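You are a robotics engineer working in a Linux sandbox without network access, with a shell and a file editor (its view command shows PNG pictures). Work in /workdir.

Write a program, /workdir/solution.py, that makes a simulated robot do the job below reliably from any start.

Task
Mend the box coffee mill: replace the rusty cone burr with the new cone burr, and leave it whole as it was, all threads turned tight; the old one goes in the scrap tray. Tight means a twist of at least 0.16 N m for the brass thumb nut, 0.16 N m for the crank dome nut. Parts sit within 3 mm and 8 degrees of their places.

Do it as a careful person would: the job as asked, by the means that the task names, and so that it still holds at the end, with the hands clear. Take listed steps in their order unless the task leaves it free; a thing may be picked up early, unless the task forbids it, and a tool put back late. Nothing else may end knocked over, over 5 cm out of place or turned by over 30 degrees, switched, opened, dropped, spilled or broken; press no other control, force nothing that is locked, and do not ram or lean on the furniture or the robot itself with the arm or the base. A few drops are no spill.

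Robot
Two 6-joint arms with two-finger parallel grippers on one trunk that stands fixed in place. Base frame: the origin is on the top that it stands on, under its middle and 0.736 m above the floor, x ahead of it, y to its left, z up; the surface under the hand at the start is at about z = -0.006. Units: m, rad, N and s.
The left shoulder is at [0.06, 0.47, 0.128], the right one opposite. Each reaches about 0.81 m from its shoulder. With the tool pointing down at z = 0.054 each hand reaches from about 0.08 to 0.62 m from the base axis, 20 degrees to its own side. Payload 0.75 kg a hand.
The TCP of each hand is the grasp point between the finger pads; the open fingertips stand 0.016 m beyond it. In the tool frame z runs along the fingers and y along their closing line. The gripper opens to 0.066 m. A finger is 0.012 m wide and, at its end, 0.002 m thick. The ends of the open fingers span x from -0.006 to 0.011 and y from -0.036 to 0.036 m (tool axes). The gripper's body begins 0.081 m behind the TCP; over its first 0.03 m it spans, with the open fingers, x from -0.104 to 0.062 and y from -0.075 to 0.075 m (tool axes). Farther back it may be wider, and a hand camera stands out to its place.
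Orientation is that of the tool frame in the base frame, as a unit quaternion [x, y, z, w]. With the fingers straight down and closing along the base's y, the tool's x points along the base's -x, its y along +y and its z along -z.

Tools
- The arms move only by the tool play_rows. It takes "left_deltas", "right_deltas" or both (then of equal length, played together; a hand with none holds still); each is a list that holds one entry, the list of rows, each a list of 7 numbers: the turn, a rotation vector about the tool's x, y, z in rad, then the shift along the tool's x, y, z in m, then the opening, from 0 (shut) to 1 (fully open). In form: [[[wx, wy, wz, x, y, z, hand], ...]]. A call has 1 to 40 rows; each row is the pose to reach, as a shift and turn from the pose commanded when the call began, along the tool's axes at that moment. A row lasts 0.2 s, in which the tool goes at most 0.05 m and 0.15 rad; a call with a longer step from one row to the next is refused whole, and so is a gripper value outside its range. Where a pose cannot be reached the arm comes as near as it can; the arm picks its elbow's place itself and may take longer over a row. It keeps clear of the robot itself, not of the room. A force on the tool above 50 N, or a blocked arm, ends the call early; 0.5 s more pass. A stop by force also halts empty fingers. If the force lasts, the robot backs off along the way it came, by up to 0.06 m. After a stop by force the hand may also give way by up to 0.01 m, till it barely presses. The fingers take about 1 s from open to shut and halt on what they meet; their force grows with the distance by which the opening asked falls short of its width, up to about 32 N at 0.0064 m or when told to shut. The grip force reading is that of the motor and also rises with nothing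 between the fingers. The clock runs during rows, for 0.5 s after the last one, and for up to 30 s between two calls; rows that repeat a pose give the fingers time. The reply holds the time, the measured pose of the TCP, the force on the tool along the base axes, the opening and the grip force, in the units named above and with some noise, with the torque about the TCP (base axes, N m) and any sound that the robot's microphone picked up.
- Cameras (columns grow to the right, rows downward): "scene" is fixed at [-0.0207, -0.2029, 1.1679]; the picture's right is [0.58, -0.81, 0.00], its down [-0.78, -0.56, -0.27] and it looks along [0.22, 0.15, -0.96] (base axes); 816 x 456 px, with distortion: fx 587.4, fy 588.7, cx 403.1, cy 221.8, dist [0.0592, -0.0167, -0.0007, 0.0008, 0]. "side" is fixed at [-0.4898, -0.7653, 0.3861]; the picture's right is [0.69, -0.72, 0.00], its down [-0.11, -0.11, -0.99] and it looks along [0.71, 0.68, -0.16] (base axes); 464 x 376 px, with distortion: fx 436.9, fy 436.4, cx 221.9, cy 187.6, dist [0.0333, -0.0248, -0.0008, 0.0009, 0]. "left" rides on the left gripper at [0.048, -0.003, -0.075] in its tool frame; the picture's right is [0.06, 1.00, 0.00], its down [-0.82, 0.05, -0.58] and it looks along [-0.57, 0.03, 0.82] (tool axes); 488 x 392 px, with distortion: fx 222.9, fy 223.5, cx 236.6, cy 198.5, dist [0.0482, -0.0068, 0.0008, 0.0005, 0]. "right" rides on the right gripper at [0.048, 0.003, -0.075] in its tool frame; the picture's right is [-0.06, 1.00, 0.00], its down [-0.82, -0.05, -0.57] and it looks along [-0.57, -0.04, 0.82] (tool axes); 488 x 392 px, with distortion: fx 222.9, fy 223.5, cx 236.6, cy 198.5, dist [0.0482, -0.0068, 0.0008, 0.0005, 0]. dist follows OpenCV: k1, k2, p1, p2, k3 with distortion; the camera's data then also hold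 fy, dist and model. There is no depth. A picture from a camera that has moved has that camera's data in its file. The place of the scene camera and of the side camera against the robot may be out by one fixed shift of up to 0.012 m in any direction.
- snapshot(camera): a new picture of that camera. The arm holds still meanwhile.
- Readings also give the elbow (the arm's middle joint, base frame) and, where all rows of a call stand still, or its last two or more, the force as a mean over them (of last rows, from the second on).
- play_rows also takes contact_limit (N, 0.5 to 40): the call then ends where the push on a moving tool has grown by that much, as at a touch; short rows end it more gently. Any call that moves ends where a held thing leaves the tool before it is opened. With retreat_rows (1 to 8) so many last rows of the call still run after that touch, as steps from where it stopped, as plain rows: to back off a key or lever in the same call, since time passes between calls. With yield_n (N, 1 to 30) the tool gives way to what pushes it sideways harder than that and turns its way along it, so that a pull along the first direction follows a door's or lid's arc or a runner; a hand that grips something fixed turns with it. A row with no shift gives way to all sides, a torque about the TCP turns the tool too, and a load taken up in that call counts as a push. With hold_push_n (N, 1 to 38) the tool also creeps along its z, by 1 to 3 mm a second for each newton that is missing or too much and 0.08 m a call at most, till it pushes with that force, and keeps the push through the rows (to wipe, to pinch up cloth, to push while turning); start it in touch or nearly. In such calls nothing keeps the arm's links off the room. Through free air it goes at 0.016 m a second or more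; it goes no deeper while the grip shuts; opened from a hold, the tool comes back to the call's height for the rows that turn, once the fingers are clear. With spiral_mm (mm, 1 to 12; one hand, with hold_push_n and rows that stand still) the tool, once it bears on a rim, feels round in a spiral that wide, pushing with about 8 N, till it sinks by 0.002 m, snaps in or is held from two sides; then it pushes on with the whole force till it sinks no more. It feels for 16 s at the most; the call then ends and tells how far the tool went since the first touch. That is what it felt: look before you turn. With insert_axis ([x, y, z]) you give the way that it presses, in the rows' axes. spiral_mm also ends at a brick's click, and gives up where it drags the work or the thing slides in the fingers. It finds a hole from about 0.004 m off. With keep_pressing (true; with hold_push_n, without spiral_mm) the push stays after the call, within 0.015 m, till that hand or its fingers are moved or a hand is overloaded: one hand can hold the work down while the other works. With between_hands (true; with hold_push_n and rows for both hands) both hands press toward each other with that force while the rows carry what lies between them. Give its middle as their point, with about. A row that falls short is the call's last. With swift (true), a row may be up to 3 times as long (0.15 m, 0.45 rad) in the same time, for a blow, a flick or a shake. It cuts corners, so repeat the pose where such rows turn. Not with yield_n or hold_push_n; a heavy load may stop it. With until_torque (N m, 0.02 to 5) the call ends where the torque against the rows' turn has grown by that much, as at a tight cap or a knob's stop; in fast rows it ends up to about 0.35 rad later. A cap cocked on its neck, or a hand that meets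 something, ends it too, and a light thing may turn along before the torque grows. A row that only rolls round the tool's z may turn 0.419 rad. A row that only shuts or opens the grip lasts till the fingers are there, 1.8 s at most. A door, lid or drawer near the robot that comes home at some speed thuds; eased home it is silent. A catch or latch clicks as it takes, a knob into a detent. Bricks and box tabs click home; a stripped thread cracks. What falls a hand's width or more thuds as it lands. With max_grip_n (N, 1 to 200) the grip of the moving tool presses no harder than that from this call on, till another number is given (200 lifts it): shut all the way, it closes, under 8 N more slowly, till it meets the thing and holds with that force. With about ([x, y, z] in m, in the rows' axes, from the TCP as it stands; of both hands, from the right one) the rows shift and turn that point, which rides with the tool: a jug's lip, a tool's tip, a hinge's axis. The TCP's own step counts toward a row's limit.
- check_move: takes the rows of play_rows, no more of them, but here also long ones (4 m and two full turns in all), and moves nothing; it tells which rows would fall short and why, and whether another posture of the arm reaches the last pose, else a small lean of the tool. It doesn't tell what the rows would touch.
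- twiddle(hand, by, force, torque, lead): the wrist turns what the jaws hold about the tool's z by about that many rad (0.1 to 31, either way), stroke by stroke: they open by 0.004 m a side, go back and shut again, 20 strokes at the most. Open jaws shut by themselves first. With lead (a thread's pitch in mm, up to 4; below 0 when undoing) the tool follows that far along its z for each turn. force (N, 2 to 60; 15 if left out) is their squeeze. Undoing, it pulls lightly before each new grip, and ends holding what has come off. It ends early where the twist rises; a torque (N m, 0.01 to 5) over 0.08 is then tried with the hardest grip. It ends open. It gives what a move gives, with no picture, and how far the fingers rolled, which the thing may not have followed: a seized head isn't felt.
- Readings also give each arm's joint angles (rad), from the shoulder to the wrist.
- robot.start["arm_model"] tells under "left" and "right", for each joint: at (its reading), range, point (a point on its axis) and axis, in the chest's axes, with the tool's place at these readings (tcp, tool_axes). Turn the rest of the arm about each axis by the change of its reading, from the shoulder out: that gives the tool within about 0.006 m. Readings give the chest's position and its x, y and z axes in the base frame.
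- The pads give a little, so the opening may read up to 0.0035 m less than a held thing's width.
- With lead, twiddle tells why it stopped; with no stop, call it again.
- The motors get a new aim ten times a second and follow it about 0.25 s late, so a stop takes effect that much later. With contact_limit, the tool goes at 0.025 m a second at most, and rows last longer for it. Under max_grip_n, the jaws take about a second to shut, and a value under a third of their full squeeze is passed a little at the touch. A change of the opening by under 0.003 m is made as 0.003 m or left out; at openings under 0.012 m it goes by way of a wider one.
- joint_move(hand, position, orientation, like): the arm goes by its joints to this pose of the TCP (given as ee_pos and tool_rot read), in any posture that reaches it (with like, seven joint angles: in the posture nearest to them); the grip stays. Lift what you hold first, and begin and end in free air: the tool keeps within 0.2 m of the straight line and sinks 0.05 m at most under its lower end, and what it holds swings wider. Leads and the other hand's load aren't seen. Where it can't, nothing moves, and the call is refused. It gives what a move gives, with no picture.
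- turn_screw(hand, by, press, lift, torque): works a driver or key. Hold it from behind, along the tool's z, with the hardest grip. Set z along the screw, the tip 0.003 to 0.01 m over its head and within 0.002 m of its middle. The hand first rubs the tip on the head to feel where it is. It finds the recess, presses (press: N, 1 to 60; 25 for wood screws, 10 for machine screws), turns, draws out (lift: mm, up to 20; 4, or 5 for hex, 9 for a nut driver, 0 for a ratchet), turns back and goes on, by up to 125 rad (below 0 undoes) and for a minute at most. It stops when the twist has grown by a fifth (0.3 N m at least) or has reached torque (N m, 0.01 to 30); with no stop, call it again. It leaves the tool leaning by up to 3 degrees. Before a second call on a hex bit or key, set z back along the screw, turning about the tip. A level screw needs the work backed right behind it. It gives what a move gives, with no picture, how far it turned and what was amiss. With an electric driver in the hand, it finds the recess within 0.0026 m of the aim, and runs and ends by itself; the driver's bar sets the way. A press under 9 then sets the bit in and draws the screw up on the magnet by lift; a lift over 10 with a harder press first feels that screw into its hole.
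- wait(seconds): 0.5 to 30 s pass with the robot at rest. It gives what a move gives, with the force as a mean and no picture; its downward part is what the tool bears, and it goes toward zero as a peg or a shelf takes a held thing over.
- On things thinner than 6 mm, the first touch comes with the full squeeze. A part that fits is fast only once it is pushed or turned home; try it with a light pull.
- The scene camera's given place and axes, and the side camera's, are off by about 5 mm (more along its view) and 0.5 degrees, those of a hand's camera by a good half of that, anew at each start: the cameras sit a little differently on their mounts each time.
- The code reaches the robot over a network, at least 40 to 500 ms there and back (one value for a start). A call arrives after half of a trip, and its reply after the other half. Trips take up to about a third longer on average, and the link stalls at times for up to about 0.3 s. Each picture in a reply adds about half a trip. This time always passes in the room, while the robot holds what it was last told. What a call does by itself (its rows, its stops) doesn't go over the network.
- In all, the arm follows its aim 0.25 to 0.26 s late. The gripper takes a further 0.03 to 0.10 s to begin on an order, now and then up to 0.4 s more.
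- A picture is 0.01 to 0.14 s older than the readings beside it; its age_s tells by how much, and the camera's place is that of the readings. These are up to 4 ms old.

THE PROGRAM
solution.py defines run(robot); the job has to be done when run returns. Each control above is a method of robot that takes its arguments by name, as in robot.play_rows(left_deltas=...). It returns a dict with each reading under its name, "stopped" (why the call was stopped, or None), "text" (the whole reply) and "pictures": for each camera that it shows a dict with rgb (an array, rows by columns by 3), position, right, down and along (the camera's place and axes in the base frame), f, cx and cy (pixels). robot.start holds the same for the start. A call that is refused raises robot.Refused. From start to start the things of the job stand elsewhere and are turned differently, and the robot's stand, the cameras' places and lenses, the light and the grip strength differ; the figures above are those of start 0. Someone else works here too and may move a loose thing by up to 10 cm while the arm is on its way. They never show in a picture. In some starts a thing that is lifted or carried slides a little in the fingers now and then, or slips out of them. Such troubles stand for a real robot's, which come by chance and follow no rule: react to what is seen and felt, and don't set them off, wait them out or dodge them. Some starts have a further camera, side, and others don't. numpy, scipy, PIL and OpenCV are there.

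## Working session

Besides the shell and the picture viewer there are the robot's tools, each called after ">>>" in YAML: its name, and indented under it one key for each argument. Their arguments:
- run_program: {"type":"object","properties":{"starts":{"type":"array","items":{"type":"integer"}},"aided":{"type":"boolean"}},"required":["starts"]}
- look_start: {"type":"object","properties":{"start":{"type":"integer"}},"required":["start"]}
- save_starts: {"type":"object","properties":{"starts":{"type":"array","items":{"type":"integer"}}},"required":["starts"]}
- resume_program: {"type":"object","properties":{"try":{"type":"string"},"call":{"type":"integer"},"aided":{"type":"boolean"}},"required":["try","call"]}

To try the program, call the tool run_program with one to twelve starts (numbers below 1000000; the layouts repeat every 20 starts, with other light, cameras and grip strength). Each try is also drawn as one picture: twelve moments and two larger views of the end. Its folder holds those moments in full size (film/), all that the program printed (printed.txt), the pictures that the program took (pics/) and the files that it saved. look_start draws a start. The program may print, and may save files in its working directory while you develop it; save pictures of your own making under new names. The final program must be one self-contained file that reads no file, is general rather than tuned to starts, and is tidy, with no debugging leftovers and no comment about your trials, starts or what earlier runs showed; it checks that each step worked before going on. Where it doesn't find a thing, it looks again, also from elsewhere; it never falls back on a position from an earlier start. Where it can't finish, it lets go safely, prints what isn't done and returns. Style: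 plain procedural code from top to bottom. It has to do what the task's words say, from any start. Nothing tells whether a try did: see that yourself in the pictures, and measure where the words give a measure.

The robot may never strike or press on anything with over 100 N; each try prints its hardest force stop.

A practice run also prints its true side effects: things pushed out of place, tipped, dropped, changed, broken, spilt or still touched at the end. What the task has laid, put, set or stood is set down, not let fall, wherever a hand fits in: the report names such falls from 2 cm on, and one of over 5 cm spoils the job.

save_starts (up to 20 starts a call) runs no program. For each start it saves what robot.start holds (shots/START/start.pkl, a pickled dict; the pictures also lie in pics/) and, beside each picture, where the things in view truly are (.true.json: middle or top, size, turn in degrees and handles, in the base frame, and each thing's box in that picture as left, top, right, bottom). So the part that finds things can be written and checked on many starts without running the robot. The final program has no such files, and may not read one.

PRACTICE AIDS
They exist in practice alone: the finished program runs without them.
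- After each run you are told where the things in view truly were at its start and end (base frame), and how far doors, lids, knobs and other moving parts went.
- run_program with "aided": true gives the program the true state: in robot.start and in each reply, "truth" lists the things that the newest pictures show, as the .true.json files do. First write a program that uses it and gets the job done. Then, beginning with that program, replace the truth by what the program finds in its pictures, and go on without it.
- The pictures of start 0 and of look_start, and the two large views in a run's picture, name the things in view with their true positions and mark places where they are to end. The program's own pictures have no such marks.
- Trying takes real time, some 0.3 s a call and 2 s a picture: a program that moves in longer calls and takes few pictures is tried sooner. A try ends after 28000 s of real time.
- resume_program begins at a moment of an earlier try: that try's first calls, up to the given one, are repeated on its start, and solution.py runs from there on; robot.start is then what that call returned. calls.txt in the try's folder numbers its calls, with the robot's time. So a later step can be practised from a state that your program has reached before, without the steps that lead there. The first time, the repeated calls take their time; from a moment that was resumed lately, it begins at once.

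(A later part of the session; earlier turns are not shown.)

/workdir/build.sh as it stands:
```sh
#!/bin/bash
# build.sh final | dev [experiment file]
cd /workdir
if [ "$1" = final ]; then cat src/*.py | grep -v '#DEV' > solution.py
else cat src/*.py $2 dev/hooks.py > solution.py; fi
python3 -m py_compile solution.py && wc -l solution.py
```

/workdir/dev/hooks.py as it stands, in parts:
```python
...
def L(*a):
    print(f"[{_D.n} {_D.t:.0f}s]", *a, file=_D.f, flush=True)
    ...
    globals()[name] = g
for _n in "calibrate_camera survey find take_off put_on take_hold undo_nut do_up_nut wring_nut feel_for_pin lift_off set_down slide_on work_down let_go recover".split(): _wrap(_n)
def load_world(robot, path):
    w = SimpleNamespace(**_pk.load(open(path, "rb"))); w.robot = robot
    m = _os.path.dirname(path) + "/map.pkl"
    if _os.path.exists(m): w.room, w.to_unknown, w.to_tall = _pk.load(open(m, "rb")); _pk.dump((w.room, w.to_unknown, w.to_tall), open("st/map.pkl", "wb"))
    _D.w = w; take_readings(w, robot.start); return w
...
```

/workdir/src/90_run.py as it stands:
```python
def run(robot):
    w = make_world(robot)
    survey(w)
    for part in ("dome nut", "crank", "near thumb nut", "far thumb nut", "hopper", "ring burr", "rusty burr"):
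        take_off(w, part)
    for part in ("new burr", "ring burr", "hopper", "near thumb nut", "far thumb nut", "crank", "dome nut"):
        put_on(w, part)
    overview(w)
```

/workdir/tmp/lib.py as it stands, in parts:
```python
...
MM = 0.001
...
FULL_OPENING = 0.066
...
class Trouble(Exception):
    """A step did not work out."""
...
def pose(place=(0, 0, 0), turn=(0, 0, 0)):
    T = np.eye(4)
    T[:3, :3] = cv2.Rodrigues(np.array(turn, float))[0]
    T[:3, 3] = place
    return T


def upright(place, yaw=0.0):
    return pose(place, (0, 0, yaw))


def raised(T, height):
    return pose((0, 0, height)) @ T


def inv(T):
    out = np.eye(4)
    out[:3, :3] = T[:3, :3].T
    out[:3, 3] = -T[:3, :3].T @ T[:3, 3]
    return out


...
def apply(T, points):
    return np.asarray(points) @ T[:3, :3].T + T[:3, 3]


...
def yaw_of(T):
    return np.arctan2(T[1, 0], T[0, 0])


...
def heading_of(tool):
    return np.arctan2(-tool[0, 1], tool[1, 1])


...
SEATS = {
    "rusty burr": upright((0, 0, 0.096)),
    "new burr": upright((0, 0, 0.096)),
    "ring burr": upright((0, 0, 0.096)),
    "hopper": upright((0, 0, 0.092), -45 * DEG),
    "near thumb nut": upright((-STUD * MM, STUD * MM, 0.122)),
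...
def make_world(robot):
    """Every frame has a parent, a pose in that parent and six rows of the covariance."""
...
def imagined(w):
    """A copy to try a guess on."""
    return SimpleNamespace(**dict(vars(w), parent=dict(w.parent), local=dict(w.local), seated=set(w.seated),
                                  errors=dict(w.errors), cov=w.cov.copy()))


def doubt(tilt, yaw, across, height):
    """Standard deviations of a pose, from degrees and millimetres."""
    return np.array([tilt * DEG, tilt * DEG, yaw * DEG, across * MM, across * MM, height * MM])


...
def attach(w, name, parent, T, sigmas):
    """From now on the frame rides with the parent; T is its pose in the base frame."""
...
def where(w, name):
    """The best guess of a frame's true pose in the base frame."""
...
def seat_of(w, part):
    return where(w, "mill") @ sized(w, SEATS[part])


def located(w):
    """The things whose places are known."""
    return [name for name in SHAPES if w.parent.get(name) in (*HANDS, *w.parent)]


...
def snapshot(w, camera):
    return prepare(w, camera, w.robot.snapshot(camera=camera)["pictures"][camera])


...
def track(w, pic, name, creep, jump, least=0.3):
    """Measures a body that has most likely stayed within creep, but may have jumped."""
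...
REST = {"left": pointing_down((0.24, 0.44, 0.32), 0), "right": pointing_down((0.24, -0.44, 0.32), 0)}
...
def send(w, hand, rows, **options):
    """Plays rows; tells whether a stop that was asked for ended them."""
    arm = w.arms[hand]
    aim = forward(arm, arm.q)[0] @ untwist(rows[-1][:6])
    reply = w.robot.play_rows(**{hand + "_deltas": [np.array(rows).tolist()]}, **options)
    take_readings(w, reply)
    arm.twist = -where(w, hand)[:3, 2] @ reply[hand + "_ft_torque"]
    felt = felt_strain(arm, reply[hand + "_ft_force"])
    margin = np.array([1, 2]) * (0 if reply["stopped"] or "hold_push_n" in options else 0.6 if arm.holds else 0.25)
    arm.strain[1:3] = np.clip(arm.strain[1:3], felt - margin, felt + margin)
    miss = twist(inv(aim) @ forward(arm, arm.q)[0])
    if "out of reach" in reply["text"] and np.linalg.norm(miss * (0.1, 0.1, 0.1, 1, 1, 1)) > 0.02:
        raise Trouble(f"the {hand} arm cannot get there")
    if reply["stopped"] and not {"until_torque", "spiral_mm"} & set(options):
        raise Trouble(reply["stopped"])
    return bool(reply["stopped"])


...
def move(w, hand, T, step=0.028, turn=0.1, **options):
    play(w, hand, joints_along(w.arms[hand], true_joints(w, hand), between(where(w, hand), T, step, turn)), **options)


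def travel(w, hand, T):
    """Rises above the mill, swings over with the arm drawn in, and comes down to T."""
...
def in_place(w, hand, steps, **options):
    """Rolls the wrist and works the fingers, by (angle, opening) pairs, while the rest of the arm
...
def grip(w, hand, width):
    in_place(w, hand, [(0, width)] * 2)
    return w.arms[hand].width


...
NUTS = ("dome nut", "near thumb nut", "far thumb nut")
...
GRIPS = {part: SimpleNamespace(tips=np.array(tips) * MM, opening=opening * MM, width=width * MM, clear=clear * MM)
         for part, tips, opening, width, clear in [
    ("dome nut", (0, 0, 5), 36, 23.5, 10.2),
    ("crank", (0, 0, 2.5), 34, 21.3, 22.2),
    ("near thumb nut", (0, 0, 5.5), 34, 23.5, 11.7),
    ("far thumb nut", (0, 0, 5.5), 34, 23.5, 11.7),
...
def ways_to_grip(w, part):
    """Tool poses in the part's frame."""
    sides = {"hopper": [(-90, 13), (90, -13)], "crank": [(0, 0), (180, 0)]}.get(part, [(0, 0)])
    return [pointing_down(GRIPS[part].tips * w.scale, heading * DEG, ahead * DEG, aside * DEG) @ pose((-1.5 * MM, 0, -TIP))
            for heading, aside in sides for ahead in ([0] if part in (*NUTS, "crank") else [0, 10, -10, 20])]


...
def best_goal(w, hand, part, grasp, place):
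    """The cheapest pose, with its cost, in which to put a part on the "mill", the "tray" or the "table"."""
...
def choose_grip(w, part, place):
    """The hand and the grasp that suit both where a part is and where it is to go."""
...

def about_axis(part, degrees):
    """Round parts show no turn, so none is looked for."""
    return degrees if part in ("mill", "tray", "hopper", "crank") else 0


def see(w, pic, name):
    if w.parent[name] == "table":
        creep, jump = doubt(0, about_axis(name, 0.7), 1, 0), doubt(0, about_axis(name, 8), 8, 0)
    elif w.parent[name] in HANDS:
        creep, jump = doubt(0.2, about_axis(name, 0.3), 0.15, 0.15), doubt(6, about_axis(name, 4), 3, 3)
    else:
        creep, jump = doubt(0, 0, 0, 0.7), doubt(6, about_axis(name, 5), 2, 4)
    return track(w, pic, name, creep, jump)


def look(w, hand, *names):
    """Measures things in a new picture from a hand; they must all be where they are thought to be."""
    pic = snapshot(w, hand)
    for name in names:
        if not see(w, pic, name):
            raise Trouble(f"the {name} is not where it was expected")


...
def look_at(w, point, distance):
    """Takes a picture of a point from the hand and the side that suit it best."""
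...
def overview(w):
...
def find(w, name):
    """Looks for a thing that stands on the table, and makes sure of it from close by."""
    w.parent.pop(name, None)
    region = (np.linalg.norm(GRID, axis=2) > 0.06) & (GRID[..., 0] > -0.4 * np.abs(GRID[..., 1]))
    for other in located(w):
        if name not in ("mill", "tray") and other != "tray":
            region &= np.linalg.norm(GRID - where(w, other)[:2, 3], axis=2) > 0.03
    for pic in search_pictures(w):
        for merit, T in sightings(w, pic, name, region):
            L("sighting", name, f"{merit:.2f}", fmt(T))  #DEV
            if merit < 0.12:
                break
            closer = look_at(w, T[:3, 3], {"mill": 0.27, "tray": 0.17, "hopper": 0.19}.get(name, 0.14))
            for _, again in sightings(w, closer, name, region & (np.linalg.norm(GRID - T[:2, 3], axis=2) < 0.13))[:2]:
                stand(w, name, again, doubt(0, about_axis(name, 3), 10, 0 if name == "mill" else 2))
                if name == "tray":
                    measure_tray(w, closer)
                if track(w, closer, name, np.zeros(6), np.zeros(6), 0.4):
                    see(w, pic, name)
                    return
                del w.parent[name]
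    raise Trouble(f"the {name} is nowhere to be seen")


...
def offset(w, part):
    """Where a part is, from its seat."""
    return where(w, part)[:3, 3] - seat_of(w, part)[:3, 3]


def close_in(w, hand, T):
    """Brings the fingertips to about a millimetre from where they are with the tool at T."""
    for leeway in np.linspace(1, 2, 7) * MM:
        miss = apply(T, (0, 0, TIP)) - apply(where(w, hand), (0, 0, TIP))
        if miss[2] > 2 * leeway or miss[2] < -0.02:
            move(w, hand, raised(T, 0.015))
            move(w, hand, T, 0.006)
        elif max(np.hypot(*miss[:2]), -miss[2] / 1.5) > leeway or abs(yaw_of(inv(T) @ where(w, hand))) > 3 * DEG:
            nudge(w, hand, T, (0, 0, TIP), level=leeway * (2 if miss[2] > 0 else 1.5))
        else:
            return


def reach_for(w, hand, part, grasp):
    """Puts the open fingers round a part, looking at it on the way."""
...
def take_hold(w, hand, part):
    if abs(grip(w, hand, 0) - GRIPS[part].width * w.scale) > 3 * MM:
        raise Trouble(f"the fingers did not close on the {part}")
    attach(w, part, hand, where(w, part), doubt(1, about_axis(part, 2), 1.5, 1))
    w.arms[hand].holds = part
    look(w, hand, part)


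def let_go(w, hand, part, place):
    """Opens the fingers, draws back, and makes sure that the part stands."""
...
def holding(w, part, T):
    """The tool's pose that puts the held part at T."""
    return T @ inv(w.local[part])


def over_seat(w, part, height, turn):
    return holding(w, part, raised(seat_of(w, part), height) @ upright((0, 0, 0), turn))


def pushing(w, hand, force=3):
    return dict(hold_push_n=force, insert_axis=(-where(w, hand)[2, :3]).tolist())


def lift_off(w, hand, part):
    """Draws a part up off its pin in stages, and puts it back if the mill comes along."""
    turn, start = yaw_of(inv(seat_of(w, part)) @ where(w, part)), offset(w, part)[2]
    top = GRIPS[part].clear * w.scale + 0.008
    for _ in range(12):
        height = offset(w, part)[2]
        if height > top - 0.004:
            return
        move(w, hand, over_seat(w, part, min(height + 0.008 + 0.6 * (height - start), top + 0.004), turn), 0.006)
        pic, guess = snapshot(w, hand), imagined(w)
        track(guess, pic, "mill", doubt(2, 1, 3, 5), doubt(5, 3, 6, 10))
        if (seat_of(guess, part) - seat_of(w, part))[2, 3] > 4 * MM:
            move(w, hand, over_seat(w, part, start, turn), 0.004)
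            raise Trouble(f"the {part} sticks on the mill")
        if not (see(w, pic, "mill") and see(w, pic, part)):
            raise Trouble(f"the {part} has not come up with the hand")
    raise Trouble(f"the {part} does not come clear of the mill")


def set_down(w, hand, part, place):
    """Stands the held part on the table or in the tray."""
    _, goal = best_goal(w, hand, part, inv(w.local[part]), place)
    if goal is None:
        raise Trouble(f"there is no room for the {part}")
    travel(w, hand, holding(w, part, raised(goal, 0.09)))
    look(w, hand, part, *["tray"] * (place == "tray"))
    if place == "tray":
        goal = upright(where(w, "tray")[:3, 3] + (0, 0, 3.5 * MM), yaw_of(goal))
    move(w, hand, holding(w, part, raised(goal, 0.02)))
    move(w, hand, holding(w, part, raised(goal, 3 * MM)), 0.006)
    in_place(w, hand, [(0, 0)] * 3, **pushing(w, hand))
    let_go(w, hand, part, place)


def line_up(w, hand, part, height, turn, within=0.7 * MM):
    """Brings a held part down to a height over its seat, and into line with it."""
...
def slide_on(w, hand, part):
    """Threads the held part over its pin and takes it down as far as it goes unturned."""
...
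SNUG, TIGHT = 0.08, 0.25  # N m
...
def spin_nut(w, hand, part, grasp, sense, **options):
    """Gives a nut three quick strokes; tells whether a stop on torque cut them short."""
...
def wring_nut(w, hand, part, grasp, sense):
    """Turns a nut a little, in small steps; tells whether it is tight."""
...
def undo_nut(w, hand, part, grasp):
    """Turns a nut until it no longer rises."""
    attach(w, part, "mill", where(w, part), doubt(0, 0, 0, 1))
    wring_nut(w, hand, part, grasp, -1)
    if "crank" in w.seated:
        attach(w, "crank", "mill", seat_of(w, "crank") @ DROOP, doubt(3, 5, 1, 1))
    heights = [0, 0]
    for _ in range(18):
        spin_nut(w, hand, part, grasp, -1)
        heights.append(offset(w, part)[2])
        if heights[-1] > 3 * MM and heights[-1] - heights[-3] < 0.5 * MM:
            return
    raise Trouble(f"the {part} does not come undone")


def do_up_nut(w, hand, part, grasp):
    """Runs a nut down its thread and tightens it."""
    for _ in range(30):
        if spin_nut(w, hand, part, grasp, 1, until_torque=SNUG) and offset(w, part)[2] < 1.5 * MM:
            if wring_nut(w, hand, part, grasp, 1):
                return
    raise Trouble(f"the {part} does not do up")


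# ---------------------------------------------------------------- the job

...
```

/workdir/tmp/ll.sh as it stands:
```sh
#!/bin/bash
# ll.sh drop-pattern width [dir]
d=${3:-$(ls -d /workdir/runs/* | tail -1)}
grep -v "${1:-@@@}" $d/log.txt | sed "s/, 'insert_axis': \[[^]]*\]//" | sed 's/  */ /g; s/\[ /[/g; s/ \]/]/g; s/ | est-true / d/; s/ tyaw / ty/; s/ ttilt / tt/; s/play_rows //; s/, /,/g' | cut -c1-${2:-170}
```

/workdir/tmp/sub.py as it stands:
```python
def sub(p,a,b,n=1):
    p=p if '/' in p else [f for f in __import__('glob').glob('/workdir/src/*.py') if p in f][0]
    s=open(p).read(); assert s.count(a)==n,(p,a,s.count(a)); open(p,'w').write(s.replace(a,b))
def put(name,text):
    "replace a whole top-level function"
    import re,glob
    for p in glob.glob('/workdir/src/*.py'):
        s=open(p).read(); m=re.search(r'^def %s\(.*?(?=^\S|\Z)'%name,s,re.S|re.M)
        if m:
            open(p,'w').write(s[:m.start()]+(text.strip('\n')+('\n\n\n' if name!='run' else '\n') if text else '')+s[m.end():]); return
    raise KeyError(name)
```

```bash
cd /workdir/tmp && cat > ed.py <<'E'
from sub import *
sub('50_','''    if reply["stopped"] and not''','''    if arm.holds and arm.width < 0.4 * GRIPS[arm.holds].width:
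        part, arm.holds = arm.holds, None
        raise Trouble(f"the {part} has slipped out of the fingers")
    if reply["stopped"] and not''')
put('lift_off','''
def lift_off(w, hand, part):
    """Draws a part up off its pin in stages, and puts it back if the mill comes along."""
    turn, start = yaw_of(inv(seat_of(w, part)) @ where(w, part)), offset(w, part)[2]
    top = GRIPS[part].clear * w.scale + 0.008
    for _ in range(12):
        height = offset(w, part)[2]
        if height > top - 0.004:
            return
        move(w, hand, over_seat(w, part, min(height + 0.008 + 0.6 * (height - start), top + 0.004), turn), 0.006)
        pic, guess = snapshot(w, hand), imagined(w)
        track(guess, pic, "mill", doubt(2, 1, 3, 5), doubt(5, 3, 6, 10))
        if (seat_of(guess, part) - seat_of(w, part))[2, 3] > 4 * MM:
            move(w, hand, over_seat(w, part, start, turn), 0.004)
            let_go(w, hand, part, "mill")
            raise Trouble(f"the {part} sticks on the mill")
        see(w, pic, "mill")
        see(w, pic, part)
    raise Trouble(f"the {part} does not come clear of the mill")
''')
put('set_down','''
def set_down(w, hand, part, place):
    """Stands the held part on the table or in the tray."""
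    _, goal = best_goal(w, hand, part, inv(w.local[part]), place)
    if goal is None:
        raise Trouble(f"there is no room for the {part}")
    travel(w, hand, holding(w, part, raised(goal, 0.09)))
    see(w, snapshot(w, hand), part)
    if place == "tray":
        look(w, hand, "tray")
        goal = upright(where(w, "tray")[:3, 3] + (0, 0, 3.5 * MM), yaw_of(goal))
    move(w, hand, holding(w, part, raised(goal, 0.02)))
    move(w, hand, holding(w, part, raised(goal, 3 * MM)), 0.006)
    in_place(w, hand, [(0, 0)] * 5, **pushing(w, hand))
    let_go(w, hand, part, place)
''')
sub('80_','''def close_in(''','''def on_pin(w, part, margin=0.0):
    miss = offset(w, part)
    return np.hypot(*miss[:2]) < 0.012 and miss[2] < GRIPS[part].clear * w.scale + margin


def close_in(''')
s=open('/workdir/src/80_work.py').read(); a=s.index('# ---------------------------------------------------------------- the job')
open('/workdir/src/80_work.py','w').write(s[:a])
open('/workdir/src/90_run.py','w').write('''# ---------------------------------------------------------------- when a step has gone wrong

def clear_hands(w):
    """Stands on the table what is still held, and takes both hands away from the work."""
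    for hand, arm in w.arms.items():
        if arm.holds:
            if on_pin(w, arm.holds):
                lift_off(w, hand, arm.holds)
            set_down(w, hand, arm.holds, "table")
        if arm.opening == 0:
            grip(w, hand, min(arm.width + 0.014, FULL_OPENING))
        here = where(w, hand)
        if np.hypot(*here[:2, 3]) < 0.12 and here[2, 3] > 0.2:
            move(w, hand, pose(0.25 * (REST[hand] - here)[:3, 3]) @ here)
    overview(w)


def find_again(w, name):
    """Looks for a thing where it was last, and then everywhere."""
    if name in located(w):
        T = where(w, name)
        if name in SEATS and on_pin(w, name, 0.03):
            rest = seat_of(w, name) @ upright((0, 0, 0), yaw_of(inv(seat_of(w, name)) @ T))
            guesses = [("mill", raised(rest, height)) for height in (offset(w, name)[2], *RESTS.get(name, ()), 0)]
        else:
            guesses = [("table", upright((*T[:2, 3], where(w, "table")[2, 3]), yaw_of(T)))]
        pic = look_at(w, guesses[0][1][:3, 3], LOOK_FROM.get(name, 0.14))
        if guesses[0][0] == "mill":
            see(w, pic, "mill")
        for parent, guess in guesses:
            attach(w, name, parent, guess, doubt(0, about_axis(name, 3), 1 if parent == "mill" else 8, 2))
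            if see(w, pic, name, 0.4):
                return
    find(w, name)


def recover(w, part):
    clear_hands(w)
    if part:
        for name in ["mill"] + ["tray"] * (part == "rusty burr") + [part] * (part not in w.seated):
            find_again(w, name)


def attempt(w, step, part=None):
    """Tries a step several times, with a new look at things in between; tells whether it worked."""
    for turn in range(6):
        try:
            if turn:
                recover(w, part)
            step(w, part) if part else step(w)
            return True
        except (Trouble, w.robot.Refused) as trouble:
            print("Trouble:", trouble)
            L("TROUBLE", trouble, _tb.format_exc().split("in attempt")[-1].count("File") and [x.split()[-1] for x in _tb.format_exc().splitlines() if "File" in x and not x.endswith((" g", " call"))])  #DEV
    return False


def give_up(w):
    """Lowers what is still held until it bears on something, lets go and draws back."""
    for hand, arm in w.arms.items():
        try:
            if arm.holds:
                arm.holds = None
                for _ in range(4):
                    in_place(w, hand, [(0, 0)] * 30, **pushing(w, hand))
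            grip(w, hand, min(arm.width + 0.014, FULL_OPENING))
            travel(w, hand, REST[hand])
        except (Trouble, w.robot.Refused) as trouble:
            print("Trouble:", trouble)


# ---------------------------------------------------------------- the job

def pick_up(w, part, place):
    """Takes a part from the table or off the mill; gives the hand that holds it."""
    overview(w)
    hand, grasp = choose_grip(w, part, place)
    on_mill = w.parent[part] == "mill"
    reach_for(w, hand, part, grasp)
    if on_mill and part in NUTS:
        undo_nut(w, hand, part, grasp)
    take_hold(w, hand, part)
    if on_mill:
        lift_off(w, hand, part)
    return hand


def put_aside(w, part):
    if w.parent[part] == "mill":
        set_down(w, pick_up(w, part, "table"), part, "table")


def in_tray(w, part):
    return (np.abs(apply(inv(where(w, "tray")), where(w, part)[:3, 3])) < (0.045, 0.035, 0.025)).all()


def scrap(w, part):
    if not in_tray(w, part):
        set_down(w, pick_up(w, part, "tray"), part, "tray")
    if not in_tray(w, part):
        raise Trouble(f"the {part} is not in the tray")


def put_on(w, part):
    hand = pick_up(w, part, "mill")
    slide_on(w, hand, part)
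    let_go(w, hand, part, "mill")


def is_home(w, part):
    miss = offset(w, part)
    return np.hypot(*miss[:2]) < 2.5 * MM and miss[2] < 2.3 * MM


def fit_part(w, part):
    if not is_home(w, part):
        hand = pick_up(w, part, "mill")
        slide_on(w, hand, part)
        let_go(w, hand, part, "mill")
    if not is_home(w, part):
        raise Trouble(f"the {part} does not sit in its place")


def screw_on(w, part):
    hand = pick_up(w, part, "mill")
    slide_on(w, hand, part)
    do_up_nut(w, hand, part)


STEPS = [("find the mill, the tray and the new burr", survey, None),
         *[(f"take off the {part}", put_aside, part)
           for part in ("dome nut", "crank", "near thumb nut", "far thumb nut", "hopper", "ring burr")],
         ("put the rusty burr in the scrap tray", scrap, "rusty burr"),
         *[(f"fit the {part}", screw_on if part in NUTS else fit_part, part)
           for part in ("new burr", "ring burr", "hopper", "near thumb nut", "far thumb nut", "crank", "dome nut")],
         ("take the hands away", clear_hands, None)]


def run(robot):
    w = make_world(robot)
    for number, (_, step, part) in enumerate(STEPS):
        if not attempt(w, step, part):
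            give_up(w)
            print("Not done:", "; ".join(words for words, _, _ in STEPS[number:]))
            return
    print("The mill is mended.")
''')
put('put_on','')
put('do_up_nut','''
def do_up_nut(w, hand, part):
    """Runs the nut that the hand has set on its thread down, and tightens it."""
    grasp = ways_to_grip(w, part)[0]
    on_thread = raised(upright(seat_of(w, part)[:3, 3], heading_of(where(w, hand))), offset(w, part)[2])
    grip(w, hand, GRIPS[part].opening)
    w.arms[hand].holds = None
    attach(w, part, "mill", on_thread, doubt(0, 0, 0, 2))
    look(w, hand, "mill", part)
    for _ in range(30):
        if spin_nut(w, hand, part, grasp, 1, until_torque=SNUG) and offset(w, part)[2] < 1.5 * MM:
            if wring_nut(w, hand, part, grasp, 1):
                return
    raise Trouble(f"the {part} does not do up")
''')
sub('80_','''heights[-3] < 0.5 * MM:
''','''heights[-3] < 0.5 * MM:
            move(w, hand, raised(where(w, part) @ grasp, 0.015))
            close_in(w, hand, where(w, part) @ grasp)
''')
sub('80_','def see(w, pic, name):','def see(w, pic, name, least=0.3):')
sub('80_','return track(w, pic, name, creep, jump)','return track(w, pic, name, creep, jump, least)')
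sub('80_','{"mill": 0.27, "tray": 0.17, "hopper": 0.19}.get','LOOK_FROM.get')
sub('80_','''def about_axis(''','''LOOK_FROM = {"mill": 0.27, "tray": 0.17, "hopper": 0.19}  # heights of the hand that show large things whole
RESTS = {"new burr": [0.07], "rusty burr": [0.07], "hopper": [0.042], "crank": [0.01]}  # where parts may catch on the way down


def about_axis(''')
sub('/workdir/dev/hooks.py','take_off put_on','put_aside scrap fit_part screw_on find_again clear_hands')
sub('/workdir/dev/hooks.py','''def load_world''','''STEPS = [(a, globals()[b.__name__], c) for a, b, c in STEPS]
def load_world''')
E
python3 ed.py && cd .. && ./build.sh dev && cat src/*.py > tmp/lib.py
```

```text
1663 solution.py
```

>>> run_program:
  starts: [0,1,2,3,5,7]
  aided: true

```text
start 0: the program ran to its end; ended at 1491 s after 615 calls; force stops 0; side effects: none; picture: runs/028_start0/film.png
truly, at the start (base frame, m): new cone burr middle [0.144, -0.113, 0.011], turned 177.0 degrees; ring burr middle [0.165, 0.066, 0.107], turned -86.0 degrees; bean hopper middle [0.165, 0.066, 0.127], turned -41.0 degrees; mill crank middle [0.117, 0.063, 0.19], turned -176.0 degrees; brass thumb nut middle [0.105, 0.118, 0.132], turned 177.0 degrees; brass thumb nut middle [0.225, 0.014, 0.132], turned 116.0 degrees; crank dome nut middle [0.165, 0.066, 0.192], turned -86.0 degrees; rusty cone burr middle [0.165, 0.066, 0.112], turned -86.0 degrees; scrap top [0.229, 0.372, -0.002], turned -74.0 degrees; scrap tray middle [0.229, 0.372, 0.008], turned -74.0 degrees; coffee mill leaflet middle [0.426, -0.227, 0.127], turned -87.0 degrees; box coffee mill middle [0.165, 0.066, 0.094], turned -86.0 degrees; box mill drawer middle [0.15, 0.065, 0.025], slid to 0.0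 (shut 0.0, open 0.079); burr card middle [0.174, -0.214, -0.004], turned -86.0 degrees
truly, at the end (base frame, m): new cone burr middle [0.167, 0.065, 0.112], turned -176.0 degrees; ring burr middle [0.168, 0.064, 0.107], turned -83.0 degrees; bean hopper middle [0.078, 0.28, 0.02], turned 3.0 degrees; mill crank middle [0.384, 0.48, 0.015], turned 120.0 degrees; brass thumb nut middle [0.441, 0.322, 0.002], turned -83.0 degrees; brass thumb nut middle [0.0, -0.202, 0.002], turned 142.0 degrees; crank dome nut middle [0.392, 0.21, 0.004], turned -154.0 degrees; rusty cone burr middle [0.224, 0.373, 0.015], turned -14.0 degrees; scrap top [0.229, 0.372, -0.002], turned -74.0 degrees; scrap tray middle [0.229, 0.372, 0.008], turned -74.0 degrees; coffee mill leaflet middle [0.426, -0.227, 0.127], turned -87.0 degrees; burr card middle [0.174, -0.214, -0.004], turned -86.0 degrees
truly, parts that move: box mill drawer slides from 0 (shut) to 79 (open) mm: 0 at the start, 0 to 0 on the way, 0 at the end
Trouble: the new burr is not where it was expected
Trouble: the hopper has slipped out of the fingers
Trouble: the hopper is nowhere to be seen
Trouble: the hopper is nowhere to be seen
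Trouble: the hopper is nowhere to be seen
Trouble: the hopper is nowhere to be seen
Trouble: the hopper is nowhere to be seen
Not done: fit the hopper; fit the near thumb nut; fit the far thumb nut; fit the crank; fit the dome nut; take the hands away

start 1: the program ran to its end; ended at 2534 s after 1102 calls; force stops 0; side effects: none; picture: runs/028_start1/film.png
truly, at the start (base frame, m): new cone burr middle [0.175, -0.179, 0.014], turned -164.0 degrees; ring burr middle [0.236, -0.037, 0.11], turned -95.0 degrees; bean hopper middle [0.236, -0.037, 0.129], turned -50.0 degrees; mill crank middle [0.188, -0.033, 0.192], turned 175.0 degrees; brass thumb nut middle [0.186, 0.023, 0.135], turned 175.0 degrees; brass thumb nut middle [0.286, -0.098, 0.134], turned -168.0 degrees; crank dome nut middle [0.236, -0.037, 0.194], turned -95.0 degrees; rusty cone burr middle [0.236, -0.037, 0.114], turned -95.0 degrees; scrap top [0.343, 0.215, 0.001], turned -115.0 degrees; box coffee mill middle [0.236, -0.037, 0.096], turned -95.0 degrees; box mill drawer middle [0.221, -0.036, 0.028], slid to 0.0 (shut 0.0, open 0.079); scrap tray middle [0.343, 0.215, 0.011], turned -115.0 degrees; water flask middle [0.01, 0.124, 0.04], turned -104.0 degrees; coffee mill leaflet middle [0.462, -0.353, 0.136], turned -99.0 degrees; burr card middle [0.2, -0.315, -0.001], turned -95.0 degrees
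truly, at the end (base frame, m): new cone burr middle [0.25, -0.029, 0.114], turned 75.0 degrees; ring burr middle [0.251, -0.028, 0.11], turned 78.0 degrees; bean hopper middle [0.251, -0.029, 0.129], turned 122.0 degrees; mill crank middle [0.296, -0.04, 0.192], turned -13.0 degrees; brass thumb nut middle [0.292, -0.096, 0.132], turned -55.0 degrees; brass thumb nut middle [0.208, 0.037, 0.133], turned -174.0 degrees; crank dome nut middle [0.25, -0.029, 0.194], turned -153.0 degrees; rusty cone burr middle [0.345, 0.213, 0.018], turned -175.0 degrees; scrap top [0.343, 0.215, 0.001], turned -115.0 degrees; coffee mill leaflet middle [0.462, -0.353, 0.136], turned -99.0 degrees; burr card middle [0.2, -0.315, -0.001], turned -95.0 degrees; scrap tray middle [0.343, 0.215, 0.011], turned -115.0 degrees
truly, parts that move: box mill drawer slides from 0 (shut) to 79 (open) mm: 0 at the start, 0 to 0 on the way, 0 at the end
Trouble: the new burr does not go on
Trouble: the new burr does not go on
Trouble: the new burr does not go on
Trouble: the new burr does not go on
The mill is mended.

start 2: the program ran to its end; ended at 1513 s after 657 calls; force stops 0; side effects: none; picture: runs/028_start2/film.png
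truly, at the start (base frame, m): new cone burr middle [0.304, -0.19, 0.006], turned 173.0 degrees; ring burr middle [0.21, -0.039, 0.094], turned -91.0 degrees; bean hopper middle [0.21, -0.039, 0.112], turned -46.0 degrees; mill crank middle [0.166, -0.038, 0.17], turned 179.0 degrees; brass thumb nut middle [0.16, 0.013, 0.118], turned -58.0 degrees; brass thumb nut middle [0.261, -0.091, 0.117], turned -76.0 degrees; crank dome nut middle [0.21, -0.039, 0.172], turned -91.0 degrees; rusty cone burr middle [0.21, -0.039, 0.099], turned -91.0 degrees; scrap top [0.239, 0.245, -0.005], turned -112.0 degrees; box coffee mill middle [0.21, -0.039, 0.082], turned -91.0 degrees; box mill drawer middle [0.196, -0.039, 0.019], slid to 0.0 (shut 0.0, open 0.073); coffee mill leaflet middle [0.473, -0.223, 0.133], turned -87.0 degrees; scrap tray middle [0.239, 0.245, 0.006], turned -112.0 degrees; burr card middle [0.196, -0.319, -0.007], turned -91.0 degrees; water flask middle [-0.028, 0.105, 0.03], turned -99.0 degrees
truly, at the end (base frame, m): new cone burr middle [0.214, -0.03, 0.099], turned 89.0 degrees; ring burr middle [0.213, -0.031, 0.094], turned -95.0 degrees; bean hopper middle [0.559, 0.369, 0.014], turned 89.0 degrees; mill crank middle [0.348, 0.401, 0.01], turned 151.0 degrees; brass thumb nut middle [0.446, 0.188, -0.002], turned -149.0 degrees; brass thumb nut middle [0.095, -0.183, -0.002], turned -101.0 degrees; crank dome nut middle [0.014, -0.22, 0.0], turned -156.0 degrees; rusty cone burr middle [0.244, 0.238, 0.01], turned -8.0 degrees; scrap top [0.24, 0.244, -0.005], turned -112.0 degrees; burr card middle [0.196, -0.319, -0.007], turned -91.0 degrees; scrap tray middle [0.24, 0.244, 0.006], turned -112.0 degrees; coffee mill leaflet middle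 [0.473, -0.223, 0.133], turned -87.0 degrees
truly, parts that move: box mill drawer slides from 0 (shut) to 73 (open) mm: 0 at the start, 0 to 0 on the way, 0 at the end
Trouble: the new burr has slipped out of the fingers
Trouble: the hopper is not where it was expected
Trouble: the hopper is nowhere to be seen
Trouble: the hopper is nowhere to be seen
Trouble: the hopper is nowhere to be seen
Trouble: the hopper is nowhere to be seen
Trouble: the hopper is nowhere to be seen
Not done: fit the hopper; fit the near thumb nut; fit the far thumb nut; fit the crank; fit the dome nut; take the hands away

start 3: the program ran to its end; ended at 1298 s after 583 calls; force stops 1, the hardest at 70 N; side effects: none; picture: runs/028_start3/film.png
truly, at the start (base frame, m): new cone burr middle [0.165, -0.258, 0.014], turned -74.0 degrees; ring burr middle [0.17, 0.059, 0.103], turned -99.0 degrees; bean hopper middle [0.17, 0.059, 0.121], turned -54.0 degrees; mill crank middle [0.125, 0.066, 0.182], turned 171.0 degrees; brass thumb nut middle [0.125, 0.12, 0.125], turned 8.0 degrees; brass thumb nut middle [0.215, -0.002, 0.126], turned 1.0 degrees; crank dome nut middle [0.17, 0.059, 0.184], turned -99.0 degrees; rusty cone burr middle [0.17, 0.059, 0.107], turned -99.0 degrees; scrap top [0.21, 0.238, -0.002], turned -94.0 degrees; scrap tray middle [0.21, 0.238, 0.009], turned -94.0 degrees; box coffee mill middle [0.17, 0.059, 0.09], turned -99.0 degrees; box mill drawer middle [0.156, 0.061, 0.023], slid to 0.0 (shut 0.0, open 0.076); succulent middle [0.549, -0.738, 0.386], turned 81.0 degrees; coffee mill leaflet middle [0.416, -0.158, 0.126], turned -97.0 degrees; water flask middle [-0.046, 0.233, 0.039], turned -107.0 degrees; burr card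 middle [0.133, -0.225, -0.004], turned -108.0 degrees
truly, at the end (base frame, m): new cone burr middle [0.17, 0.059, 0.107], turned -99.0 degrees; ring burr middle [0.171, 0.058, 0.103], turned -98.0 degrees; bean hopper middle [0.442, 0.526, 0.019], turned 18.0 degrees; mill crank middle [0.414, 0.285, 0.014], turned 150.0 degrees; brass thumb nut middle [0.308, 0.551, 0.002], turned 148.0 degrees; brass thumb nut middle [0.451, 0.439, 0.002], turned 63.0 degrees; crank dome nut middle [0.324, 0.421, 0.004], turned 43.0 degrees; rusty cone burr middle [0.209, 0.238, 0.014], turned -16.0 degrees; scrap top [0.21, 0.238, -0.002], turned -94.0 degrees; scrap tray middle [0.21, 0.238, 0.009], turned -94.0 degrees; burr card middle [0.133, -0.224, -0.004], turned -108.0 degrees; coffee mill leaflet middle [0.416, -0.158, 0.126], turned -97.0 degrees; succulent middle [0.549, -0.738, 0.386], turned 81.0 degrees
truly, parts that move: box mill drawer slides from 0 (shut) to 76 (open) mm: 0 at the start, 0 to 0 on the way, 0 at the end
Trouble: stopped in row 18 (left hand): the force on the tool passed its limit at 70 N (the readings are from after the stop); the commanded pose is now the measured one
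Trouble: the hopper does not go on
Trouble: the hopper has slipped out of the fingers
Trouble: the hopper is nowhere to be seen
Trouble: the hopper is nowhere to be seen
Trouble: the hopper is nowhere to be seen
Not done: fit the hopper; fit the near thumb nut; fit the far thumb nut; fit the crank; fit the dome nut; take the hands away

start 5: the program ran to its end; ended at 1481 s after 842 calls; force stops 0; side effects: none; picture: runs/028_start5/film.png
truly, at the start (base frame, m): new cone burr middle [0.252, -0.35, 0.014], turned -110.0 degrees; ring burr middle [0.183, 0.024, 0.101], turned -80.0 degrees; bean hopper middle [0.183, 0.024, 0.119], turned -35.0 degrees; mill crank middle [0.14, 0.016, 0.176], turned -170.0 degrees; brass thumb nut middle [0.124, 0.065, 0.123], turned 139.0 degrees; brass thumb nut middle [0.242, -0.017, 0.123], turned 2.0 degrees; crank dome nut middle [0.183, 0.024, 0.178], turned -80.0 degrees; rusty cone burr middle [0.183, 0.024, 0.106], turned -80.0 degrees; scrap top [0.025, 0.22, 0.004], turned -70.0 degrees; box coffee mill middle [0.183, 0.024, 0.089], turned -80.0 degrees; coffee mill leaflet middle [0.467, -0.196, 0.142], turned -82.0 degrees; box mill drawer middle [0.169, 0.021, 0.027], slid to 0.0 (shut 0.0, open 0.071); burr card middle [0.224, -0.253, 0.001], turned -80.0 degrees; scrap tray middle [0.025, 0.22, 0.014], turned -70.0 degrees
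truly, at the end (base frame, m): new cone burr middle [0.195, 0.025, 0.106], turned -172.0 degrees; ring burr middle [0.194, 0.024, 0.101], turned -83.0 degrees; bean hopper middle [0.195, 0.025, 0.119], turned -37.0 degrees; mill crank middle [0.152, 0.019, 0.176], turned -172.0 degrees; brass thumb nut middle [0.138, 0.069, 0.122], turned -31.0 degrees; brass thumb nut middle [0.252, -0.017, 0.122], turned -179.0 degrees; crank dome nut middle [0.195, 0.026, 0.178], turned 104.0 degrees; rusty cone burr middle [0.027, 0.22, 0.018], turned -130.0 degrees; scrap top [0.025, 0.22, 0.004], turned -70.0 degrees; burr card middle [0.224, -0.253, 0.001], turned -80.0 degrees; coffee mill leaflet middle [0.467, -0.196, 0.142], turned -82.0 degrees; scrap tray middle [0.025, 0.22, 0.014], turned -70.0 degrees
truly, parts that move: box mill drawer slides from 0 (shut) to 71 (open) mm: 0 at the start, 0 to 0 on the way, 0 at the end
Trouble: the hopper does not go on
The mill is mended.

start 7: the program ran to its end; ended at 2033 s after 875 calls; force stops 0; side effects: none; picture: runs/028_start7/film.png
truly, at the start (base frame, m): new cone burr middle [0.222, -0.187, 0.011], turned -119.0 degrees; ring burr middle [0.247, -0.001, 0.098], turned -104.0 degrees; bean hopper middle [0.247, -0.001, 0.116], turned -59.0 degrees; mill crank middle [0.204, 0.01, 0.173], turned 166.0 degrees; brass thumb nut middle [0.21, 0.061, 0.121], turned 107.0 degrees; brass thumb nut middle [0.283, -0.063, 0.12], turned 91.0 degrees; crank dome nut middle [0.247, -0.001, 0.175], turned -104.0 degrees; rusty cone burr middle [0.247, -0.001, 0.103], turned -104.0 degrees; scrap top [0.281, 0.23, 0.0], turned -133.0 degrees; box coffee mill middle [0.247, -0.001, 0.086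], turned -104.0 degrees; coffee mill leaflet middle [0.412, -0.224, 0.129], turned -104.0 degrees; box mill drawer middle [0.233, 0.003, 0.023], slid to 0.0 (shut 0.0, open 0.072); scrap tray middle [0.281, 0.23, 0.011], turned -133.0 degrees; water flask middle [0.049, 0.195, 0.04], turned -113.0 degrees; burr card middle [0.167, -0.269, -0.002], turned -104.0 degrees
truly, at the end (base frame, m): new cone burr middle [0.255, 0.039, 0.103], turned -76.0 degrees; ring burr middle [0.254, 0.038, 0.098], turned -165.0 degrees; bean hopper middle [0.255, 0.04, 0.116], turned -121.0 degrees; mill crank middle [0.245, 0.081, 0.173], turned 104.0 degrees; brass thumb nut middle [0.293, 0.101, 0.119], turned -101.0 degrees; brass thumb nut middle [0.219, -0.022, 0.119], turned 23.0 degrees; crank dome nut middle [0.256, 0.04, 0.175], turned 3.0 degrees; rusty cone burr middle [0.286, 0.225, 0.015], turned -73.0 degrees; scrap top [0.281, 0.23, 0.0], turned -133.0 degrees; coffee mill leaflet middle [0.412, -0.224, 0.129], turned -104.0 degrees; burr card middle [0.167, -0.269, -0.002], turned -104.0 degrees; scrap tray middle [0.281, 0.23, 0.011], turned -133.0 degrees; water flask middle [0.049, 0.195, 0.04], turned -113.0 degrees
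truly, parts that move: box mill drawer slides from 0 (shut) to 72 (open) mm: 0 at the start, 0 to 0 on the way, 0 at the end
Trouble: the new burr does not go on
Trouble: the mill is not where it was expected
The mill is mended.
```

```bash
cd /workdir; for s in 0 1 2 3 5 7; do echo == $s; grep -n "TROUBLE\|real " runs/028_start$s/log.txt | cut -c1-220 | grep -v "nowhere"; done; grep -c "out of reach" runs/028_start*/log.txt
```

```text
== 0
520:[376 859s] TROUBLE the new burr is not where it was expected ['attempt', 'fit_part', 'pick_up', 'reach_for', 'look']
669:[478 1028s] TROUBLE the hopper has slipped out of the fingers ['attempt', 'fit_part', 'slide_on', 'travel', 'play', 'send']
847:[615 1490s] real 1740.927127122879 cpu 172.714690452
== 1
596:[429 1050s] TROUBLE the new burr does not go on ['attempt', 'fit_part', 'slide_on', 'work_down']
762:[537 1229s] TROUBLE the new burr does not go on ['attempt', 'fit_part', 'slide_on', 'work_down']
927:[644 1401s] TROUBLE the new burr does not go on ['attempt', 'fit_part', 'slide_on', 'work_down']
1012:[702 1511s] TROUBLE the new burr does not go on ['attempt', 'fit_part', 'slide_on', 'work_down']
1572:[1102 2533s] real 3202.760738134384 cpu 171.087362678
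== 2
531:[390 865s] TROUBLE the new burr has slipped out of the fingers ['attempt', 'fit_part', 'slide_on', 'travel', 'play', 'send']
714:[515 1055s] TROUBLE the hopper is not where it was expected ['attempt', 'fit_part', 'pick_up', 'reach_for', 'look']
887:[657 1512s] real 1762.721019268036 cpu 147.034743473
== 3
595:[427 945s] TROUBLE stopped in row 18 (left hand): the force on the tool passed its limit at 70 N (the readings are from after the stop); the commanded pose is now the measured one ['attempt', 'fit_part', 'pick_up', '
657:[469 1015s] TROUBLE the hopper does not go on ['attempt', 'fit_part', 'slide_on', 'work_down']
713:[507 1089s] TROUBLE the hopper has slipped out of the fingers ['attempt', 'fit_part', 'slide_on', 'travel', 'play', 'send']
805:[583 1298s] real 1650.9170365333557 cpu 127.441499079
== 5
676:[483 838s] TROUBLE the hopper does not go on ['attempt', 'fit_part', 'slide_on', 'work_down']
1168:[842 1481s] real 2117.7471268177032 cpu 128.168772017
== 7
554:[397 857s] TROUBLE the new burr does not go on ['attempt', 'fit_part', 'slide_on', 'work_down']
1062:[753 1683s] TROUBLE the mill is not where it was expected ['attempt', 'screw_on', 'do_up_nut', 'spin_nut', 'look']
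1235:[875 2032s] real 2759.754431247711 cpu 140.19768877
runs/028_start0/log.txt:0
runs/028_start1/log.txt:0
runs/028_start2/log.txt:0
runs/028_start3/log.txt:0
runs/028_start5/log.txt:1
runs/028_start7/log.txt:1
```

```bash
cd /workdir && tmp/ll.sh @@@ 230 runs/028_start0 | sed -n '514,534p;652,690p'
```

```text
[371 848s] . l 11 [-2.2 2.3 -17.6 -7.1 85.8 -226.8] p [249.2 446.6 321.6] F [-4.8,0.4,-6.8] Tz -0.01 w 0.0403 q6 0.19 
[372 848s] plan new burr mill left cost 16.9 other 18.2 heading -90 lean 10 (array([1.4,0.8,1. ,0. ,1.2,-0.2]),np.float64(0.0))
[373 857s] . l 34 [10.9 -14.3 91. 128.5 -574.8 158.5] p [142.2 -116.3 100.1] F [3.0,-23.4,1.4] Tz 0.02 w 0.0403 q6 -0.127 
[374 857s] see l new burr OK 0.49 chi 1.5 [143.9 -113.4 -4.6] yaw 0.0 lean [0. 0.] d[-0.1 -0.4 0.9] ty177.0 tt0
[375 859s] . l 2 [0.2 0.4 0.5 8.3 -2. 48.7] p [142.1 -118.6 67.4] F [0.5,-7.3,2.7] Tz 0.03 w 0.0403 q6 -0.133 
[376 859s] see l new burr NO JUMP(0.03) 0.15 chi 3.7 [-0.1 -0. -0. 12.6 -26.4 0.6] [143.9 -113.4 -4.6] yaw 0.0 lean [0. 0.] d[-33.1 -40.4 0.9] ty176.0 tt0
[376 859s] TROUBLE the new burr is not where it was expected ['attempt','fit_part','pick_up','reach_for','look']
[376 859s] >> recover new burr
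[376 859s] >> clear_hands
[377 867s] . l 36 [-10.4 13.7 -91.9 511.2 113.7 -350.1] p [250. 448.2 320.5] F [5.4,-0.9,4.9] Tz -0.04 w 0.0403 q6 0.18 
[378 867s] >> find_again mill
[379 874s] . l 24 [0.7 -5.7 101.3 85.5 -375.2 31.2] p [174.6 78.1 259.8] F [-2.7,9.2,-4.0] Tz 0.03 w 0.0661 q6 -0.431 
[380 874s] see l mill OK 0.63 chi 1.2 [165.7 65.7 -6.1] yaw 7.8 lean [0. 0.] s 1.062 d[-1.3 0.7 -0.] ty-82.0 tt0
[380 874s] >> find_again new burr
[381 880s] . l 24 [-0.1 5.1 -101.2 379.5 10.8 -53.7] p [247.4 446.2 320.5] F [5.2,-1.7,4.5] Tz -0.04 w 0.0661 q6 0.183 
[382 885s] . r 22 [-1.3 0.1 -80.5 111.8 309. 186.3] p [141.5 -131.8 135.5] F [0.2,0.7,3.6] Tz 0.01 w 0.0658 q6 -0.037 
[383 885s] see r new burr NO JUMP(0.13) 0.22 chi 2.8 [0. -0. 0. 18.4 25.8 -0.3] [143.9 -113.4 -5.5] yaw 0.0 lean [0. 0.] d[-33.1 -40.4 -0.] ty176.0 tt0
[383 885s] >> find new burr
[384 891s] . r 22 [0.9 0.6 80.9 284.3 -156.6 -190.1] p [241.9 -441.4 320.8] F [4.9,1.2,4.6] Tz -0.01 w 0.0658 q6 0.19 
[385 891s] sighting new burr 0.51 [178. -72.4 -5.6] yaw 0.0 lean [0. 0.]
[386 897s] . r 23 [-0.7 -0.1 -80.9 78.8 349.4 186.7] p [175. -92.1 132.5] F [1.8,1.3,3.5] Tz -0.04 w 0.0658 q6 -0.094 
[466 1005s] see l mill OK 0.57 chi 0.9 [165.2 64.1 -5.5] yaw 7.9 lean [0. 0.] s 1.061 d[-1.8 -0.9 0.5] ty-82.0 tt0
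[466 1005s] see l ring burr OK 0.71 chi 2.3 rel 0.0d [1. -0.9 -1.1] tilt 1.2 d[-1.6 -0.6 -0.1] ty-83.0 tt0
[466 1005s] >> fit_part hopper
[467 1012s] . l 26 [-15.6 17.7 -99.1 339.1 27.8 -249.9] p [249.2 449.9 320.2] F [4.7,-1.7,3.2] Tz -0.01 w 0.0658 q6 0.176 
[468 1012s] plan hopper mill left cost 8.4 other 24.8 heading -88 lean 16 (array([1.9,-0.3,2.5,-0.4,0.9,0.6]),np.float64(0.0))
[469 1018s] . l 25 [1.9 -24.1 90.6 216.1 -225.4 154.] p [40.4 229.7 148.9] F [0.2,-0.7,4.5] Tz 0.1 w 0.0196 q6 0.468 
[470 1018s] see l hopper OK 0.56 chi 2.5 [82.8 239.8 -7.6] yaw 0.1 lean [0. 0.] d[-1.2 -1.2 -1.4] ty0.0 tt0
[471 1020s] . l 2 [0.2 0.1 0.6 11.1 -7.1 45.4] p [45. 230.5 102.4] F [-1.5,0.4,4.7] Tz 0.1 w 0.0196 q6 0.503 
[472 1020s] see l hopper OK 0.47 chi 0.9 [83.2 239.9 -7.4] yaw 0.1 lean [0. 0.] d[-0.8 -1.1 -1.2] ty0.0 tt0
[473 1022s] . l 1 [0.3 -0.1 0.4 4.4 -6.8 18.7] p [44.7 230.1 82.1] F [-1.4,0.3,3.7] Tz 0.07 w 0.0196 q6 0.534 
[474 1023s] . l 3 [0.3 0.6 -0. 4.5 -5.1 14.8] p [43.9 230.3 65.4] F [-1.2,-0.4,4.1] Tz 0.07 w 0.0196 q6 0.559 
[475 1023s] see l hopper OK 0.50 chi 1.3 [83.5 239.9 -7.1] yaw 0.1 lean [0. 0.] d[-0.5 -1.1 -0.9] ty0.0 tt0
[475 1023s] >> take_hold left hopper
[476 1025s] . l 3 [0.2 -0.4 -0.1 -2.4 -0.2 -2.8] p [44.2 230.3 65.3] F [-1.4,-3.2,0.4] Tz 0.02 w 0.0042 q6 0.557 
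[477 1025s] see l hopper OK 0.46 chi 3.5 [83.5 243.5 -6.8] yaw 5.3 lean [-0.1 -0.1] d[-0.6 -1.5 -0.6] ty5.0 tt0
[477 1025s] >> slide_on left hopper
[478 1028s] . l 24 [5.9 -6.7 38.1 -186.7 152.4 -154.8] p [48.8 231.8 184.4] F [-0.4,-1.0,0.4] Tz 0.0 w 0.0 q6 0.393 !{'stopped': 'stopped in row 5 (left hand): the held thing left the tool; the commanded pose is now the measured o
[478 1028s] TROUBLE the hopper has slipped out of the fingers ['attempt','fit_part','slide_on','travel','play','send']
[478 1028s] >> recover hopper
[478 1028s] >> clear_hands
[479 1029s] . l 2 [0. 0. 0. 0. 0. 0.] p [48.8 231.8 184.4] F [-1.0,-0.7,0.4] Tz 0.01 w 0.014 q6 0.393 
[480 1034s] . l 23 [-2.2 23. -89.4 189. 235.1 -122.9] p [246.2 447.4 322.1] F [-3.7,-0.4,-7.0] Tz -0.01 w 0.014 q6 0.188 
[481 1034s] >> find_again mill
[482 1041s] . l 24 [2.1 -4.5 100.7 82. -374.9 33.9] p [174.9 77.1 261.2] F [-1.9,9.9,-5.1] Tz 0.0 w 0.0658 q6 -0.431 
[483 1041s] see l mill OK 0.70 chi 0.9 [165.8 64.6 -5.3] yaw 7.8 lean [0. 0.] s 1.061 d[-1.2 -0.4 0.6] ty-82.0 tt0
[483 1041s] >> find_again hopper
[484 1044s] . l 8 [-0.5 1.1 -19. 91.4 -4.5 81.8] p [190.9 163.1 185.2] F [-0.3,-2.1,3.4] Tz 0.02 w 0.0658 q6 -0.183 
[485 1044s] see l hopper NO 0.00 chi 0.0 [195.4 94.6 -4.8] yaw -4.5 lean [0. 0.] d[117.4 -185.4 10.4] ty3.0 tt60
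[485 1044s] >> find hopper
[486 1049s] . l 21 [-0.4 4.4 -81.6 271.6 111. -129.5] p [249.6 447.4 320.3] F [5.6,-0.5,5.0] Tz -0.02 w 0.0658 q6 0.171 
[487 1049s] sighting hopper 0.14 [77.2 267.4 -4.8] yaw 3.6 lean [0. 0.]
[488 1059s] . l 30 [4.6 -0.9 -38.2 184.7 -204.8 121.2] p [69.8 248.7 184.8] F [0.8,0.3,3.8] Tz 0.03 w 0.0658 q6 2.281 
[489 1059s] see l hopper NO 0.09 chi 0.2 [67.2 296. -4.8] yaw 26.0 lean [0. 0.] d[-10.8 16. 10.4] ty3.0 tt60
[489 1059s] see l hopper NO 0.02 chi 2.2 [130.3 143.9 -4.8] yaw -5.1 lean [0. 0.] d[52.3 -136.1 10.4] ty3.0 tt60
[489 1059s] sighting hopper 0.02 [120.7 722.4 -4.9] yaw 7.1 lean [0. 0.]
[490 1067s] . l 30 [-4.6 0.2 38.2 -271.5 35.8 -130.1] p [249.1 447.3 316.9] F [1.3,-0.9,-5.7] Tz -0.02 w 0.0658 q6 0.183 
[491 1070s] . r 10 [-0.6 -0.6 -40.1 34.9 152.4 6.5] p [207. -291.3 310.9] F [-3.7,-4.2,-5.4] Tz 0.05 w 0.0661 q6 0.209 
[492 1070s] sighting hopper 0.01 [575.7 73.6 -4.9] yaw 41.6 lean [0. 0.]
[493 1074s] . r 10 [-0.8 0.1 -40.2 29.1 141.4 0.3] p [98. -199.1 309.1] F [-0.4,-5.5,-6.3] Tz 0.01 w 0.0661 q6 0.059 
```

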